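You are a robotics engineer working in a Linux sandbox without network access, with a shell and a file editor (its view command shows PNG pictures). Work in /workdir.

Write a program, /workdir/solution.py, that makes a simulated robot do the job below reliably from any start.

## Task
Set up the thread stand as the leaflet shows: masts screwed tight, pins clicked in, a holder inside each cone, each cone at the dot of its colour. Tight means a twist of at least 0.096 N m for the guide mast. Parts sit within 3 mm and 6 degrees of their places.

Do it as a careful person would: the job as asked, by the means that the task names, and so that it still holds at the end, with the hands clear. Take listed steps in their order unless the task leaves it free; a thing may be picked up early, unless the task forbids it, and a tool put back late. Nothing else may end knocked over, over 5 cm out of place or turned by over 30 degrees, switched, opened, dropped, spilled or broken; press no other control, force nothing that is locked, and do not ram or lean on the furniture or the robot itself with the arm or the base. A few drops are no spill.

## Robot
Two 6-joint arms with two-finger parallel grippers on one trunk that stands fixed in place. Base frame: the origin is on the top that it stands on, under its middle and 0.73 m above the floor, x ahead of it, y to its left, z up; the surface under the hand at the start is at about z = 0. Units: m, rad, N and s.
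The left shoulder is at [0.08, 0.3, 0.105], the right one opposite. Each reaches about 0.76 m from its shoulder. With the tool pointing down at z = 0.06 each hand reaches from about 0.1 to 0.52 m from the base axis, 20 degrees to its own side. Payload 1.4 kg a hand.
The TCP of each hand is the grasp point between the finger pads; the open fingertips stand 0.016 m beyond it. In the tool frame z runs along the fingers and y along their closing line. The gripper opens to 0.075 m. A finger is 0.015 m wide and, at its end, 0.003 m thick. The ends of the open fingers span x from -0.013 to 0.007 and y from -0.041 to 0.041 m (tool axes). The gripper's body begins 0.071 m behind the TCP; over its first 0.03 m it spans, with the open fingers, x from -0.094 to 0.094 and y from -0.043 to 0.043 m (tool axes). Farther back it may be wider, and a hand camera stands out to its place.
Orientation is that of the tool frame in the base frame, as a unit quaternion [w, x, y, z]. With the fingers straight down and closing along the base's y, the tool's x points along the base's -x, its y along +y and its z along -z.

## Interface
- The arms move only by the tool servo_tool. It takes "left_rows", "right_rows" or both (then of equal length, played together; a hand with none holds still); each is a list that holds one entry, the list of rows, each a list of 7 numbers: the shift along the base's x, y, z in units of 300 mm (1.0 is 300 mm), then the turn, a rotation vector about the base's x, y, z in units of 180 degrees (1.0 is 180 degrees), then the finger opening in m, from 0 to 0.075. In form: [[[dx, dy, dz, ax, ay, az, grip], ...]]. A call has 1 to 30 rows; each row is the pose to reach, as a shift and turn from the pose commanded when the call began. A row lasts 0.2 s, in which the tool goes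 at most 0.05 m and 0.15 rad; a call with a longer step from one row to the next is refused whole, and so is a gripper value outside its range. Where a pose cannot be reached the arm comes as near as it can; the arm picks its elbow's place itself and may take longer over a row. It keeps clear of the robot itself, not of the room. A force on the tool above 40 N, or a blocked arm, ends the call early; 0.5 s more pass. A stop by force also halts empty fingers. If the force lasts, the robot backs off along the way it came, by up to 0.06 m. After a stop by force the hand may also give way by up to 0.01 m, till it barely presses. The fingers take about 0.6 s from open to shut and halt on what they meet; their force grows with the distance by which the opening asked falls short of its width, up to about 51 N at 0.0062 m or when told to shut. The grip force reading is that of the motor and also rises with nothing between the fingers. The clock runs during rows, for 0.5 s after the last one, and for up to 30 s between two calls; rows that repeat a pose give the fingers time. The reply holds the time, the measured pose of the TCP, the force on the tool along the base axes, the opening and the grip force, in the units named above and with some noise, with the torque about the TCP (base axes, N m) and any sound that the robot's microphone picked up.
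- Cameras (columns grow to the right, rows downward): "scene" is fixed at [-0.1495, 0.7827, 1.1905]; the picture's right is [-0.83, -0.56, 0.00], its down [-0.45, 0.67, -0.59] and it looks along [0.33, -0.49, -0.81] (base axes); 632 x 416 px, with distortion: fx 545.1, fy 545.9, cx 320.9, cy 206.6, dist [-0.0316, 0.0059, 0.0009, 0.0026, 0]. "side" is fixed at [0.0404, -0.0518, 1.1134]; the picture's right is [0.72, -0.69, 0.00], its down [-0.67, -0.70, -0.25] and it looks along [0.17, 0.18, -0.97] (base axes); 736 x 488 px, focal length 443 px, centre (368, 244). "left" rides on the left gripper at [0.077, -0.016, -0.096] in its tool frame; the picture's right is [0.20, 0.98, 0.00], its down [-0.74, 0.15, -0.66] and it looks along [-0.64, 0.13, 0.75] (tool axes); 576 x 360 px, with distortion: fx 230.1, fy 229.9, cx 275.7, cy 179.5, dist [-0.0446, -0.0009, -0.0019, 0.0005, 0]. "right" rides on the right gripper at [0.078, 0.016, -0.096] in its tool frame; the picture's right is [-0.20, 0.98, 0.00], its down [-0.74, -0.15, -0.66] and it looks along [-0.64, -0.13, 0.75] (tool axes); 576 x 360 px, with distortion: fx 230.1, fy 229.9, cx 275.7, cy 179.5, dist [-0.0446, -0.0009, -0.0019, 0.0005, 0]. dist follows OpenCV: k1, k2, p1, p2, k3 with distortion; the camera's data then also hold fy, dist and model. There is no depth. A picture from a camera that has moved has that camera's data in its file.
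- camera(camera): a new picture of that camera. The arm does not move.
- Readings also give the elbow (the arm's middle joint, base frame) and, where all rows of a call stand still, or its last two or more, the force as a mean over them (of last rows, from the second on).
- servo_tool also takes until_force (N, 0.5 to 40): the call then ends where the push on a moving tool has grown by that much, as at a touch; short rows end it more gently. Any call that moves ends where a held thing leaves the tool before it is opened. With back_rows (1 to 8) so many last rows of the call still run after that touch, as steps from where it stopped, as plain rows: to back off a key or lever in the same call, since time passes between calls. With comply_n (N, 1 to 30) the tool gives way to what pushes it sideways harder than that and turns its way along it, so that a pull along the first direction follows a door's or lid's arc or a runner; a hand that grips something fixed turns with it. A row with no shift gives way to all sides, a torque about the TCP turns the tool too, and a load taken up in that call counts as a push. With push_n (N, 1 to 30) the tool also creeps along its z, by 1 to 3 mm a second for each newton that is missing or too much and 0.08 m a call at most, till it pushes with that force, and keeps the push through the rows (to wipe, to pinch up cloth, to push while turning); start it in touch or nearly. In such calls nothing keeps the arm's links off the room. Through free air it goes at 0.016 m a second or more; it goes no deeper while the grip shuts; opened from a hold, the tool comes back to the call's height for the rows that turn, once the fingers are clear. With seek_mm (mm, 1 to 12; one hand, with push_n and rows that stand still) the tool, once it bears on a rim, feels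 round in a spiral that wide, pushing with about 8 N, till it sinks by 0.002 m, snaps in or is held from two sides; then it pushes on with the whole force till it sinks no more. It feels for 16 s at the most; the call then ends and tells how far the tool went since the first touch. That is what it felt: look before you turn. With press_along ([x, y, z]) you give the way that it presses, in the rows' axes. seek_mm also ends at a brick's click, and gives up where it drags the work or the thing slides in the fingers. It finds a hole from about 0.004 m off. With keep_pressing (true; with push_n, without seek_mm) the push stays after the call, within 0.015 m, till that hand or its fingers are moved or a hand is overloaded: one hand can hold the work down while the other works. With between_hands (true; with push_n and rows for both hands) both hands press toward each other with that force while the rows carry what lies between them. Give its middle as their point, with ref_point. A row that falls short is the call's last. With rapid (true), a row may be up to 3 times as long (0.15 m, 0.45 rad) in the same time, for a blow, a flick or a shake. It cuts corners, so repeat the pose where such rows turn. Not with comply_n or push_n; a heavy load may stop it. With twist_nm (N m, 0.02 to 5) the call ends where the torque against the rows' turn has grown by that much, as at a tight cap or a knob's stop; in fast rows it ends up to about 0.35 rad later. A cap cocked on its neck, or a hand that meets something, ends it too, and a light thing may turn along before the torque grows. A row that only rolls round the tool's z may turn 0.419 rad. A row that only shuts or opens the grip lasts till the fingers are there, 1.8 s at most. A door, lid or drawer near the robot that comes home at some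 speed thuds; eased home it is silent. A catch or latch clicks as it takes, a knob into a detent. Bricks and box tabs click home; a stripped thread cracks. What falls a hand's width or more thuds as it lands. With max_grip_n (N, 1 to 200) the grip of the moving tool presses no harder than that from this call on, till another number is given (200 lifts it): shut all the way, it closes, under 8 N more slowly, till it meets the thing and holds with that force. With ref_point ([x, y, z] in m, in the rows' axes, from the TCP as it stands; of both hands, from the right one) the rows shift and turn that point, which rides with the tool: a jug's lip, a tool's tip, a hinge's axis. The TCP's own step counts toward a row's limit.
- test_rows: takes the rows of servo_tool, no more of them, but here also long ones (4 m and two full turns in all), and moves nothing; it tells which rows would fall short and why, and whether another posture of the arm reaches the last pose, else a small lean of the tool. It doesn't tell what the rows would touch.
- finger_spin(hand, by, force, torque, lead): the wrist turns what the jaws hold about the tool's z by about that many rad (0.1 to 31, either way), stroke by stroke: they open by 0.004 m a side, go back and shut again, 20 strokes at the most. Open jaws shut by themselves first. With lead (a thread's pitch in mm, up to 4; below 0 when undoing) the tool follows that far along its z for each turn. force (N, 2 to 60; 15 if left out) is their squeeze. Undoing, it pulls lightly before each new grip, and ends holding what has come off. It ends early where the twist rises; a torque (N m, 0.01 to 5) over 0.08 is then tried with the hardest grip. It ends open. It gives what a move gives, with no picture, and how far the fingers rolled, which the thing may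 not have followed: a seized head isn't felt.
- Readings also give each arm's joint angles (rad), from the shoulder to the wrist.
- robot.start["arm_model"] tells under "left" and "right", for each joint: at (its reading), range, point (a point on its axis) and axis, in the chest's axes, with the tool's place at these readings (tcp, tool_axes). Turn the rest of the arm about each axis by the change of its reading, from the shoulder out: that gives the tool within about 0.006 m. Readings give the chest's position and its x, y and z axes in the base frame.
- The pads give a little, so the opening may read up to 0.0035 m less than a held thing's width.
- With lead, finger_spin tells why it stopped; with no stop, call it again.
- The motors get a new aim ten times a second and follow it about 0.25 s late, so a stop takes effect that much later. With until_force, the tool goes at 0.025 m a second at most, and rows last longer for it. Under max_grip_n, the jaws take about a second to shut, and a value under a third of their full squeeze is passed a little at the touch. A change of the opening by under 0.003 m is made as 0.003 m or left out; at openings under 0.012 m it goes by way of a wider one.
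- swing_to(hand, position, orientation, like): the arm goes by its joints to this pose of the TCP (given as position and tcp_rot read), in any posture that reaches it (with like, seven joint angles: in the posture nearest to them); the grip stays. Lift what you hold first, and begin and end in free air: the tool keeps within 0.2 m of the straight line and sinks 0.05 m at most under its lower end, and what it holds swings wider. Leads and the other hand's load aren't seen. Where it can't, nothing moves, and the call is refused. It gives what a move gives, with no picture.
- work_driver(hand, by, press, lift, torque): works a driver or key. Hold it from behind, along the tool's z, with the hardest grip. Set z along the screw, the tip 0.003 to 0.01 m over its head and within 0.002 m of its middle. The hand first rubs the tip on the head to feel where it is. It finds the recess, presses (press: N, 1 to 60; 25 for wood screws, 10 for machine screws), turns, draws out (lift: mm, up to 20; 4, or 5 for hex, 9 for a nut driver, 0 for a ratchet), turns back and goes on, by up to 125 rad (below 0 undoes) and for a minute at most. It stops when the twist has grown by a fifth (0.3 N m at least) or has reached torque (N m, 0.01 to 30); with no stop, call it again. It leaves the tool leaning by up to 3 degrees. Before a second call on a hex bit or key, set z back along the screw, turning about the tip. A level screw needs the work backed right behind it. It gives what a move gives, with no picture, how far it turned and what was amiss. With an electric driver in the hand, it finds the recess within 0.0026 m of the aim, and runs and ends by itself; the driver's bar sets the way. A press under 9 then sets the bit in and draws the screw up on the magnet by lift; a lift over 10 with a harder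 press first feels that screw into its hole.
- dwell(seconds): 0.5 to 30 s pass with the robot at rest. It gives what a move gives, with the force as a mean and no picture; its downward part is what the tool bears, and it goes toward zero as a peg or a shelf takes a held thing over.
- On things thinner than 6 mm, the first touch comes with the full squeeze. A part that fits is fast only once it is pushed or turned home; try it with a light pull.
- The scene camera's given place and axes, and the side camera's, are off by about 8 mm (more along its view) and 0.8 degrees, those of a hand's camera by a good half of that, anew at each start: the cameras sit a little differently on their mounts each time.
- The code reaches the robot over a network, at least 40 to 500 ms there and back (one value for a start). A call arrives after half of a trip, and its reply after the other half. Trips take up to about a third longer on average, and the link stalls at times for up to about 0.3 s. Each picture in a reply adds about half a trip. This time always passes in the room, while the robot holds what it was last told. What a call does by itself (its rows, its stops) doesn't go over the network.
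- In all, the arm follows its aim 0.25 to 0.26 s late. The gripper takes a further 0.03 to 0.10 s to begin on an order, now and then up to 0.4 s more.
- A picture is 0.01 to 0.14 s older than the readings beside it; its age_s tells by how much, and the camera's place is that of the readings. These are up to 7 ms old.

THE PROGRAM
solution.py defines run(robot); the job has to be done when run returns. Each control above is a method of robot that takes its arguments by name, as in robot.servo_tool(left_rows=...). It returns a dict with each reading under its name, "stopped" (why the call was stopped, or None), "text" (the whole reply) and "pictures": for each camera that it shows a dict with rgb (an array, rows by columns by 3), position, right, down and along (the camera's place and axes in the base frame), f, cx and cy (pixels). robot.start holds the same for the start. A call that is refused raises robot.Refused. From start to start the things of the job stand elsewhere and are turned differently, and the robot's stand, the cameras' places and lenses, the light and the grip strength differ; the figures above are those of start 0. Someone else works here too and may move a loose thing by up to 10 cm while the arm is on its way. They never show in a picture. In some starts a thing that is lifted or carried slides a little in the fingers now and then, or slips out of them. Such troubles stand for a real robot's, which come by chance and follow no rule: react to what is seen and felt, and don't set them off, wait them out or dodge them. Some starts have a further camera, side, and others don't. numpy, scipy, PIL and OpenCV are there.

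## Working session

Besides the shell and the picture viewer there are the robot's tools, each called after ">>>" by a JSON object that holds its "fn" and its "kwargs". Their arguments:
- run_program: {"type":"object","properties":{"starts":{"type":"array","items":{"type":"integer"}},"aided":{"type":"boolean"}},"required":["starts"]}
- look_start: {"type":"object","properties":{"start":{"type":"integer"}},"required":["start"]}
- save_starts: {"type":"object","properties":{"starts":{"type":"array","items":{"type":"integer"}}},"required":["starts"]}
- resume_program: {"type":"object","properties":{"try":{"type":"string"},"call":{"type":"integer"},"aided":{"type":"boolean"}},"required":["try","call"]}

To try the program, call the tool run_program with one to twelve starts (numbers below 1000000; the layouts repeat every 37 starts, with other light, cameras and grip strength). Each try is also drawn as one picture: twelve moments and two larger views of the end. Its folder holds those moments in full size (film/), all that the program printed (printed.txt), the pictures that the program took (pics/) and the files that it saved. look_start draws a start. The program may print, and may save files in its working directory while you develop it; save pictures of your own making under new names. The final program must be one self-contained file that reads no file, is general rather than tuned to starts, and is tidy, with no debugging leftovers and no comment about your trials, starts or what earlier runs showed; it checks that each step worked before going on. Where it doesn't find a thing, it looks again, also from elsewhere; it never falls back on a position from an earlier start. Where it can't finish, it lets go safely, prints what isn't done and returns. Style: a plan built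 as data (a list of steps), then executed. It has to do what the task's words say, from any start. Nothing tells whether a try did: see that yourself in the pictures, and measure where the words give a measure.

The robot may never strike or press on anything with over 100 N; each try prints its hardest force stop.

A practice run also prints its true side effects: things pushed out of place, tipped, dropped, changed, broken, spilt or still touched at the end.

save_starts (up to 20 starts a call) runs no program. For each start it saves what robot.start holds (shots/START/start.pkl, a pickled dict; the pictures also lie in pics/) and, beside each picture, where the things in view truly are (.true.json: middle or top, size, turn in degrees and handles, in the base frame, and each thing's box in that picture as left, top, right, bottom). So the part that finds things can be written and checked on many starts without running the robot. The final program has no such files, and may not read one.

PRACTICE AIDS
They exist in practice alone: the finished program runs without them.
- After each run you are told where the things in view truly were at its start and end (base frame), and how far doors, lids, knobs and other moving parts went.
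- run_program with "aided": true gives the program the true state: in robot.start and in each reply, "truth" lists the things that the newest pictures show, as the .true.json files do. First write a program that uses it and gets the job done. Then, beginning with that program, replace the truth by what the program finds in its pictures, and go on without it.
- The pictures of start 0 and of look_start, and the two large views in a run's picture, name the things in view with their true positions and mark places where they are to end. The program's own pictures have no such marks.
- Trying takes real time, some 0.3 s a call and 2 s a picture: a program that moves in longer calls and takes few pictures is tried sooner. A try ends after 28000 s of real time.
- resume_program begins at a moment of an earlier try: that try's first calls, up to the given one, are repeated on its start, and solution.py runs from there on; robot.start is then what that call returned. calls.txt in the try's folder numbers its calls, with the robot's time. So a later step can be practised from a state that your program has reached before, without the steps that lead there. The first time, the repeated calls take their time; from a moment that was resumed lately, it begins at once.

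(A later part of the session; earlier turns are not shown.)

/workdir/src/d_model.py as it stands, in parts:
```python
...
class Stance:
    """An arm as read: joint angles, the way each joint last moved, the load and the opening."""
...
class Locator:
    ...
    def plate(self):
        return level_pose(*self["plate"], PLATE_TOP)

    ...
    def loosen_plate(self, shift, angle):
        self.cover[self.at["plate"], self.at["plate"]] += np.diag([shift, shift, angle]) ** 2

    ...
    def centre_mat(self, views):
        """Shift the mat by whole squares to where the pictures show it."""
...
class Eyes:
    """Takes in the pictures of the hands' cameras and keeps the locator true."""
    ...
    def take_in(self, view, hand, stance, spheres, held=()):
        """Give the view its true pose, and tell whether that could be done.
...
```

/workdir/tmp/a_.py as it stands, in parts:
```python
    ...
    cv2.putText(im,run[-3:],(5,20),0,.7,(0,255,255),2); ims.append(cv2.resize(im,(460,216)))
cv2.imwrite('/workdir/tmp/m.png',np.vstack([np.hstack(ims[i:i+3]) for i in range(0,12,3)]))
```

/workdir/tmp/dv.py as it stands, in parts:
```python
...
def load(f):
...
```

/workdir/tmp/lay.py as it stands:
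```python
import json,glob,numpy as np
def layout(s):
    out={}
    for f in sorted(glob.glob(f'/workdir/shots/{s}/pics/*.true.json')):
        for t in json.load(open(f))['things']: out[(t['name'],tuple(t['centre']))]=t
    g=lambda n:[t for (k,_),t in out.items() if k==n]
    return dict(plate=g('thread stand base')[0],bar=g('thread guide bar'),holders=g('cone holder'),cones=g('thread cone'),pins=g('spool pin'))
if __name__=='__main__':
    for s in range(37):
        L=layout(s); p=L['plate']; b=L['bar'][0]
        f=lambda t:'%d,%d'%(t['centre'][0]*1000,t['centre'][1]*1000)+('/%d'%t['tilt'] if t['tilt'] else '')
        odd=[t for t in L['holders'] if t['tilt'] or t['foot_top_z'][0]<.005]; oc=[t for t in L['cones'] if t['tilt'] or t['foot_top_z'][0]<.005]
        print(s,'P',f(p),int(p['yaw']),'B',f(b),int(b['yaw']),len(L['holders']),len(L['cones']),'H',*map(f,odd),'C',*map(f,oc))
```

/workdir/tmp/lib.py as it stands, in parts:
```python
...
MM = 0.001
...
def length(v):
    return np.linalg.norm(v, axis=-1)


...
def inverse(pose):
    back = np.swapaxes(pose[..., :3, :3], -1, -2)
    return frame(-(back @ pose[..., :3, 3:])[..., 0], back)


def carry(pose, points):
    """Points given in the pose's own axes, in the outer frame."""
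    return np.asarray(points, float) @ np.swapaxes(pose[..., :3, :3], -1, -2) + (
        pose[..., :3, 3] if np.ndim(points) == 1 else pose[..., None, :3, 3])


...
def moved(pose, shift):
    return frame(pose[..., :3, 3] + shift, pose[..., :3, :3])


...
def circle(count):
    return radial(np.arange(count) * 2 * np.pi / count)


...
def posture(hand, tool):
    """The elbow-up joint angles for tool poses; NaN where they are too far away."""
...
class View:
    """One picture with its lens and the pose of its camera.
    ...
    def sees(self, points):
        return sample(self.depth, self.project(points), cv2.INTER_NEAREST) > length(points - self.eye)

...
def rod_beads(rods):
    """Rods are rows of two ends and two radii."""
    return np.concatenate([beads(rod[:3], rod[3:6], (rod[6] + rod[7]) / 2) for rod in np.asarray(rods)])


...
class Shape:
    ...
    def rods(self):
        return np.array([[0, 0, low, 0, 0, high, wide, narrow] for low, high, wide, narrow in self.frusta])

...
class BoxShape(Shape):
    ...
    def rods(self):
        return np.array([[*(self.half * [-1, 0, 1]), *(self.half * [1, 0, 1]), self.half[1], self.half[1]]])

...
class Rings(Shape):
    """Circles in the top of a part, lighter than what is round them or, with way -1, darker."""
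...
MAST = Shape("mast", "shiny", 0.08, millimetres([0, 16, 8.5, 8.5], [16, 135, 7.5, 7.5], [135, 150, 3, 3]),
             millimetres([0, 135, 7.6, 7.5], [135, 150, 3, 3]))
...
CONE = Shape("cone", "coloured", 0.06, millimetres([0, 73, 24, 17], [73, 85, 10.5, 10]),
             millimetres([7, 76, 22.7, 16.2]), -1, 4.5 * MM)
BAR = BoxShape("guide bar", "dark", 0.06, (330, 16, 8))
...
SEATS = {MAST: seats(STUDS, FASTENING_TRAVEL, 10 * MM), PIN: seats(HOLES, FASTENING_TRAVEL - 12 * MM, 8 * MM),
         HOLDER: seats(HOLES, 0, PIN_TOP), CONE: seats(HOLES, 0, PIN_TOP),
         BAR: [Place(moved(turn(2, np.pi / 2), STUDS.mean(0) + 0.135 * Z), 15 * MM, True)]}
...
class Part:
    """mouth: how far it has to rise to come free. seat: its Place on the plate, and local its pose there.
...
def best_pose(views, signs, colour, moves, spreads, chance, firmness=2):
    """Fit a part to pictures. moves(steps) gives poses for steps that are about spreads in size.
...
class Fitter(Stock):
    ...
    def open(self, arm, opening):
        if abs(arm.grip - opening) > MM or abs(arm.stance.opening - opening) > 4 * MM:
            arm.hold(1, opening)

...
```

```bash
cd /workdir; cat > tmp/cones.py <<'E'
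# top-ring offsets of the cones in plain runs: cones.py RUN
from dv import *
import json
ch=np.random.default_rng(0)
allr=[]
for run in sorted(glob.glob(f'/workdir/runs/{sys.argv[1]}*')):
    s=int(run.split('start')[-1]); start=pickle.load(open(f'/workdir/shots/{s}/start.pkl','rb'))
    eyes=Eyes(start); lo=eyes.locator
    fs=[f for f in sorted(glob.glob(run+'/pics/*.json'),key=lambda f:int(f.split('/')[-1].split('_')[0])) if not f.split('/')[-1].startswith('000_')]
    def take(f,opening,spheres):
        hand='left' if 'left' in f.split('/')[-1] else 'right'; d=json.load(open(f)); d['rgb']=cv2.imread(f[:-4]+'png')[...,::-1]
        v=View(d); st=Stance(posture(hand,v.pose@inverse(lo.mounts[hand])),np.zeros(6)); st.opening=opening[hand]
        ok=eyes.take_in(v,hand,st,spheres); v.plate=lo.plate; return v if ok else None
    V=[]
    for f in fs[:34]:
        v=take(f,dict(left=.075,right=.075),np.zeros((0,4)))
        if v: V.append(v)
        if len(V)in(14,18): lo.centre_mat(V)
        if len(V)==18: break
    parts=[Part(sh,lo.plate@q.pose) for sh in(CONE,MAST,BAR) for q in SEATS[sh]]
    sph=rod_beads(np.concatenate([p.rods() for p in parts])); lo.loosen_plate(2*MM,.01)
    V=[take(f,dict(left=.059,right=.05),sph) for f in fs[-3:]*2][3:]
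    print(s,end=' ')
    for i,q in enumerate(SEATS[CONE]):
        outs=[]
        for v in V:
            if not v or v.plate_met<40: continue
            T=v.plate@q.pose; top=carry(T,Z*.085); d=v.eye-top
            if d[2]/length(d)<0.65 or not v.sees(carry(T,circle(8)*.007+Z*.09)).all(): continue
            pose,m=best_pose([v],(Rings([Z*.085],7*MM,-1),),None,lambda st: moved(T,st@np.array([X,Y])),[2*MM]*2,ch,0.5)
            if m>10: outs.append((pose-T)[:2,3]*1000)
        if outs: allr.append(length(np.mean(outs,0)))
        print('|',*[f'{o[0]:.1f},{o[1]:.1f}' for o in outs],f'= {allr[-1]:.1f}' if outs else '',end=' ')
    print()
print(np.sort(allr))
E
cd tmp; time python3 cones.py 041
```

```text
268 | 0.5,-0.6 = 0.7 | -1.2,0.5 -1.0,1.4 -1.3,0.9 = 1.5 | -0.4,1.6 -0.1,2.4 -0.1,1.5 = 1.8 | -0.3,0.5 -0.2,1.1 -0.2,0.2 = 0.6 | -0.7,-2.0 = 2.1 
272 | -0.3,0.3 -0.9,-0.5 = 0.6 | -1.4,1.2 -1.8,0.8 = 1.9 | -1.3,1.6 -1.6,1.4 = 2.1 | -1.4,1.1 = 1.8 | -0.6,-2.1 = 2.2 
274 | 0.8,1.0 = 1.2 | -0.8,0.4 = 0.9 | -0.9,0.6 = 1.1 | 1.4,-0.3 1.3,0.5 1.7,0.5 = 1.5 | -1.2,-1.9 -1.1,-1.2 = 1.9 
276 | -1.1,-0.1 -1.6,-0.0 = 1.4 | 1.0,-0.8 = 1.3 | -1.2,0.3 -1.1,0.4 -1.7,0.2 = 1.4 | 1.1,-0.4 1.1,-0.3 0.7,-0.7 = 1.1 | 0.2,0.3 0.2,0.4 = 0.4 
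277 | 0.7,1.1 = 1.3 | -0.5,1.9 -0.9,1.6 -0.5,1.4 = 1.8 | -0.1,2.7 -0.5,2.4 = 2.6 | -0.1,0.9 = 0.9 |  
283 |  | -0.5,2.7 -0.3,2.3 = 2.5 | 0.3,0.7 0.6,0.3 0.2,0.2 = 0.5 | 0.6,0.1 0.3,-0.0 = 0.4 | -1.4,0.1 = 1.4 
284 | 1.2,1.1 1.4,0.9 = 1.6 | -0.5,0.5 -1.0,0.7 -0.5,0.9 = 1.0 | -1.7,1.1 -2.0,1.1 -1.6,1.4 = 2.2 | 1.0,-0.2 0.8,-0.3 = 0.9 | -0.1,0.3 = 0.4 
286 | -1.4,0.3 = 1.4 | -1.8,0.2 = 1.8 | -1.5,1.3 -1.3,1.5 = 2.0 | -1.7,1.8 -1.6,1.7 -1.5,1.7 = 2.4 | 0.3,-1.4 = 1.4 
291 | -0.2,0.1 = 0.2 | 0.1,0.8 -0.0,0.7 = 0.8 | -1.0,0.1 -1.1,-0.2 -0.8,0.1 = 1.0 | 1.4,-1.0 1.6,-1.0 = 1.8 | 1.0,0.2 1.2,0.3 = 1.1 
292 | -1.0,-0.8 = 1.3 | 0.2,1.3 -0.2,1.3 = 1.3 | 1.1,1.5 0.9,0.9 0.7,1.3 = 1.5 | 1.9,0.5 2.3,0.0 = 2.1 | -0.2,0.4 = 0.4 
294 | 0.7,1.1 1.0,0.9 = 1.3 | 0.1,2.1 -0.1,1.9 0.3,1.8 = 1.9 | -1.7,1.6 -2.0,1.8 -1.3,1.7 = 2.4 | 0.2,0.3 = 0.4 | 1.6,1.9 = 2.5 
295 | -0.3,-0.9 = 1.0 | -1.4,-0.8 -1.1,-0.4 = 1.4 | -1.3,1.2 -1.1,1.9 = 1.9 | -1.2,1.3 -1.3,2.2 = 2.1 | 1.8,-0.1 = 1.8 
[0.2 0.4 0.4 0.4 0.4 0.4 0.5 0.6 0.6 0.7 0.8 0.9 0.9 0.9 1.  1.  1.  1.1 1.1 1.1 1.2 1.3 1.3 1.3 1.3 1.3 1.4 1.4 1.4 1.4 1.4 1.4 1.5 1.5 1.5 1.6 1.8 1.8 1.8 1.8 1.8 1.8 1.9 1.9 1.9 1.9 2.  2.1 2.1
 2.1 2.1 2.2 2.2 2.4 2.4 2.5 2.5 2.6]
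real	0m46.034s
user	1m22.377s
sys	0m2.718s
```

```bash
cd /workdir
cat > tmp/pm.py <<'E'
# montage of a run's pictures: pm.py RUN_startS first_call last_call [every] [scale]
import sys,glob,cv2,numpy as np
run,a,b=sys.argv[1],int(sys.argv[2]),int(sys.argv[3]); ev=int(sys.argv[4]) if len(sys.argv)>4 else 1; sc=float(sys.argv[5]) if len(sys.argv)>5 else .55
num=lambda f:int(f.split('/')[-1].split('_')[0])
fs=[f for f in sorted(glob.glob(f'/workdir/runs/{run}/pics/*.png'),key=num) if a<=num(f)<=b][::ev]
ims=[]
for f in fs:
    im=cv2.resize(cv2.imread(f),(int(576*sc),int(360*sc)),interpolation=cv2.INTER_AREA); cv2.putText(im,f.split('/')[-1][:-4],(3,14),0,.5,(0,255,255),1); ims.append(im)
c=int(1400/(576*sc))
while len(ims)%c: ims.append(ims[0]*0)
cv2.imwrite('/workdir/tmp/m.png',np.vstack([np.hstack(ims[i:i+c]) for i in range(0,len(ims),c)])); print(len(fs))
E
ls runs/041_start276/pics | grep png | sort -n | awk -F_ '$1>600{printf "%s%s ",$1,substr($2,1,1)}'; echo; ls runs/041_start294/pics | grep png | sort -n | awk -F_ '$1>740{printf "%s%s ",$1,substr($2,1,1)}'; echo; python3 tmp/pm.py 041_start294 800 935 1 .6
```

```text
604r 608l 611l 613l 622l 637l 642l 652l 654l 656l 658l 666l 669l 671l 673l 675l 677l 679l 682l 684l 688l 697l 699l 701l 707l 721l 724l 729l 731l 733l 735l 744l 747l 750l 752l 754l 756l 758l 761l 763l 768l 776l 778l 781l 783l 790l 805l 807l 817l 820l 822l 824l 830l 845l 847l 857l 859l 861l 863l 868l 883l 890l 900l 902l 904l 907l 909l 914l 924l 928l 930l 932l 935l 
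742l 746l 754l 757l 759l 761l 769l 784l 791l 800l 802l 806l 808l 813l 827l 830l 840l 844r 846r 849r 851r 858r 885r 915r 930r 933r 958r 961r 970r 972r 977l 979l 984l 993l 997l 999l 1003r 1005r 
17
```

View /workdir/tmp/m.png

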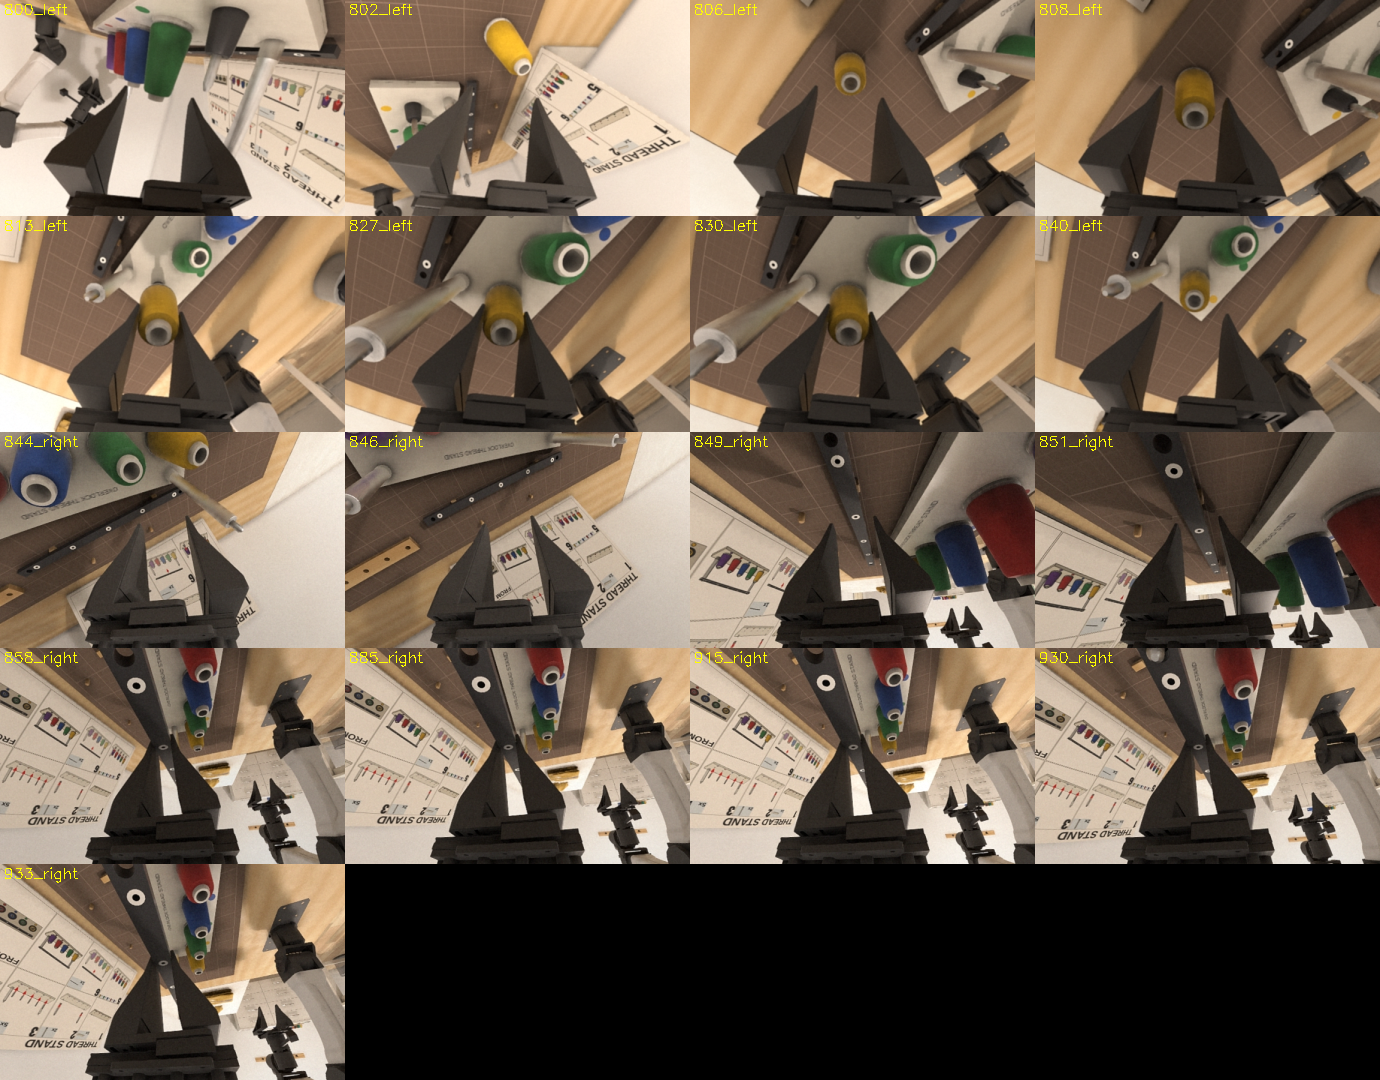

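```bash
cd /workdir; python3 tmp/pm.py 041_start276 654 792 1 .48; sed -n 620,632p runs/041_start276/calls.txt | cut -c1-150
```

```text
38
620 1558.3 s servo_tool
621 1563.2 s servo_tool
622 1563.7 s camera
623 1566.8 s servo_tool
624 1567.3 s camera
625 1570.0 s servo_tool
626 1571.3 s servo_tool
627 1577.6 s servo_tool
628 1578.1 s camera
629 1580.1 s servo_tool
630 1581.8 s servo_tool
631 1583.4 s servo_tool
632 1584.5 s servo_tool
```

View /workdir/tmp/m.png

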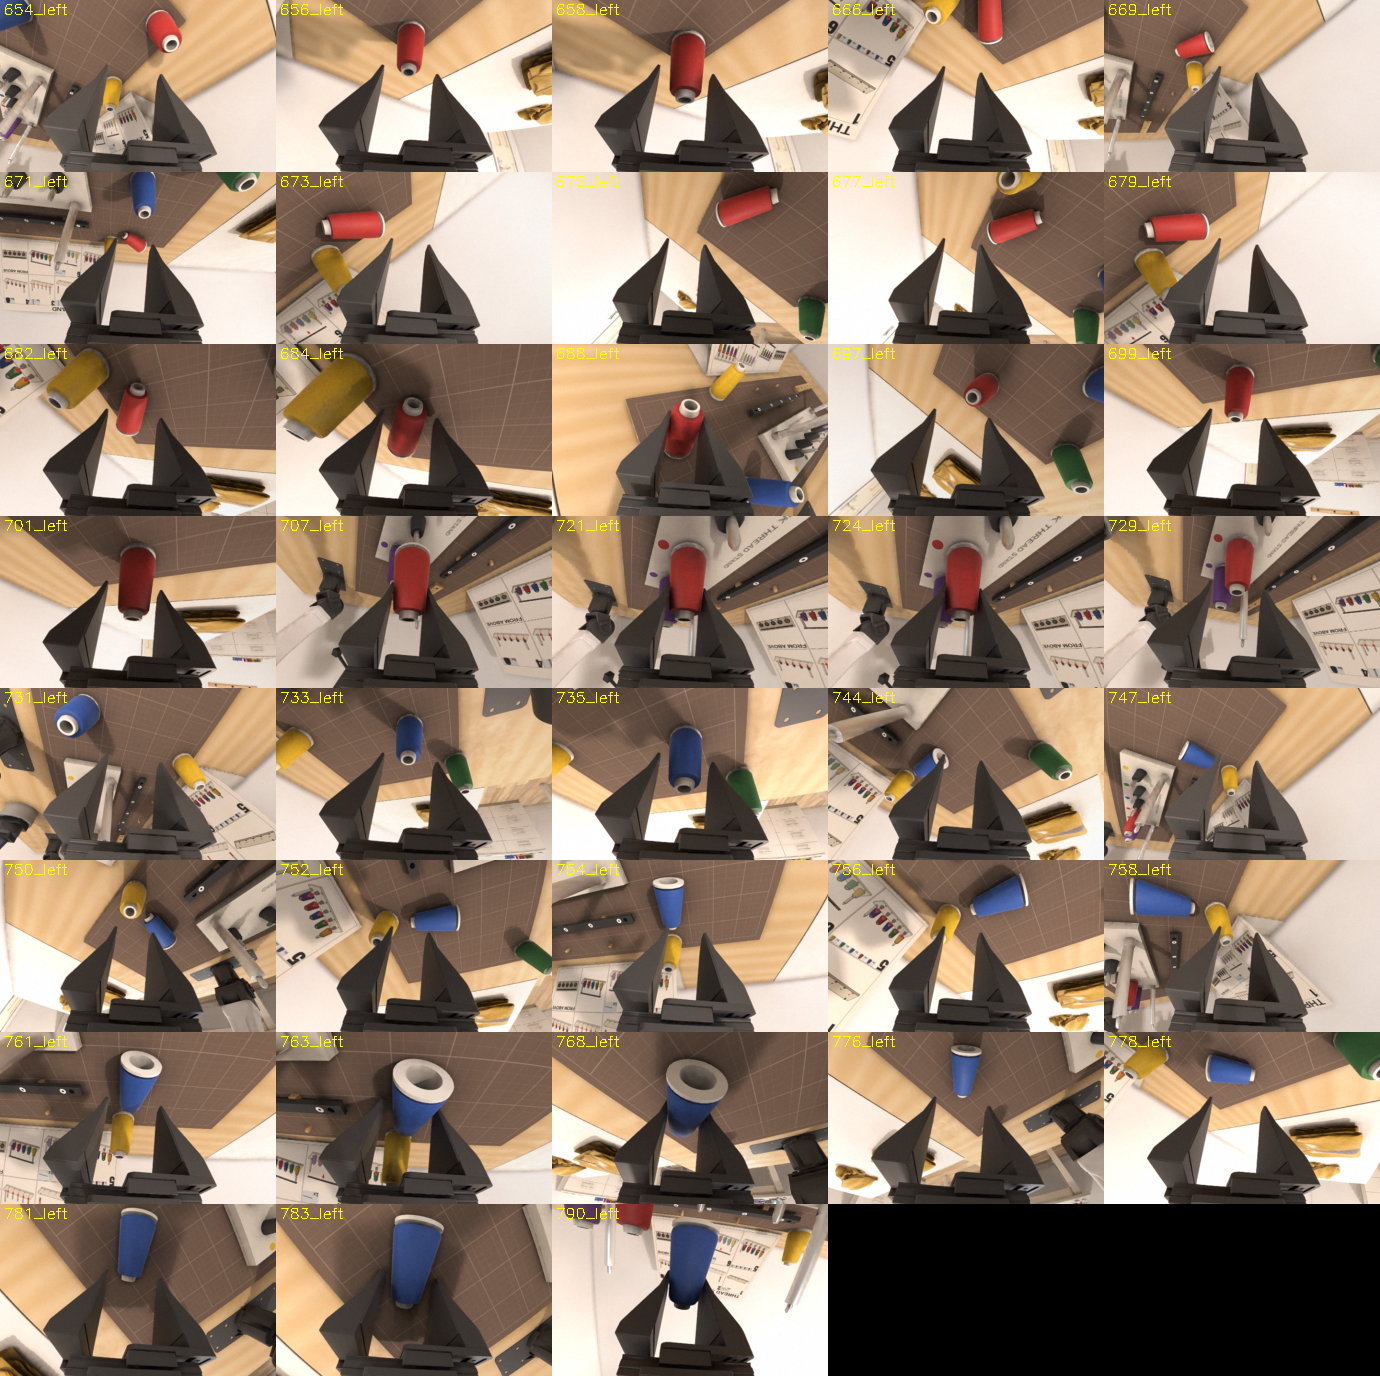

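```bash
cd /workdir
cmp solution.py tmp/solution_041.py && echo same
```

```text
same
```

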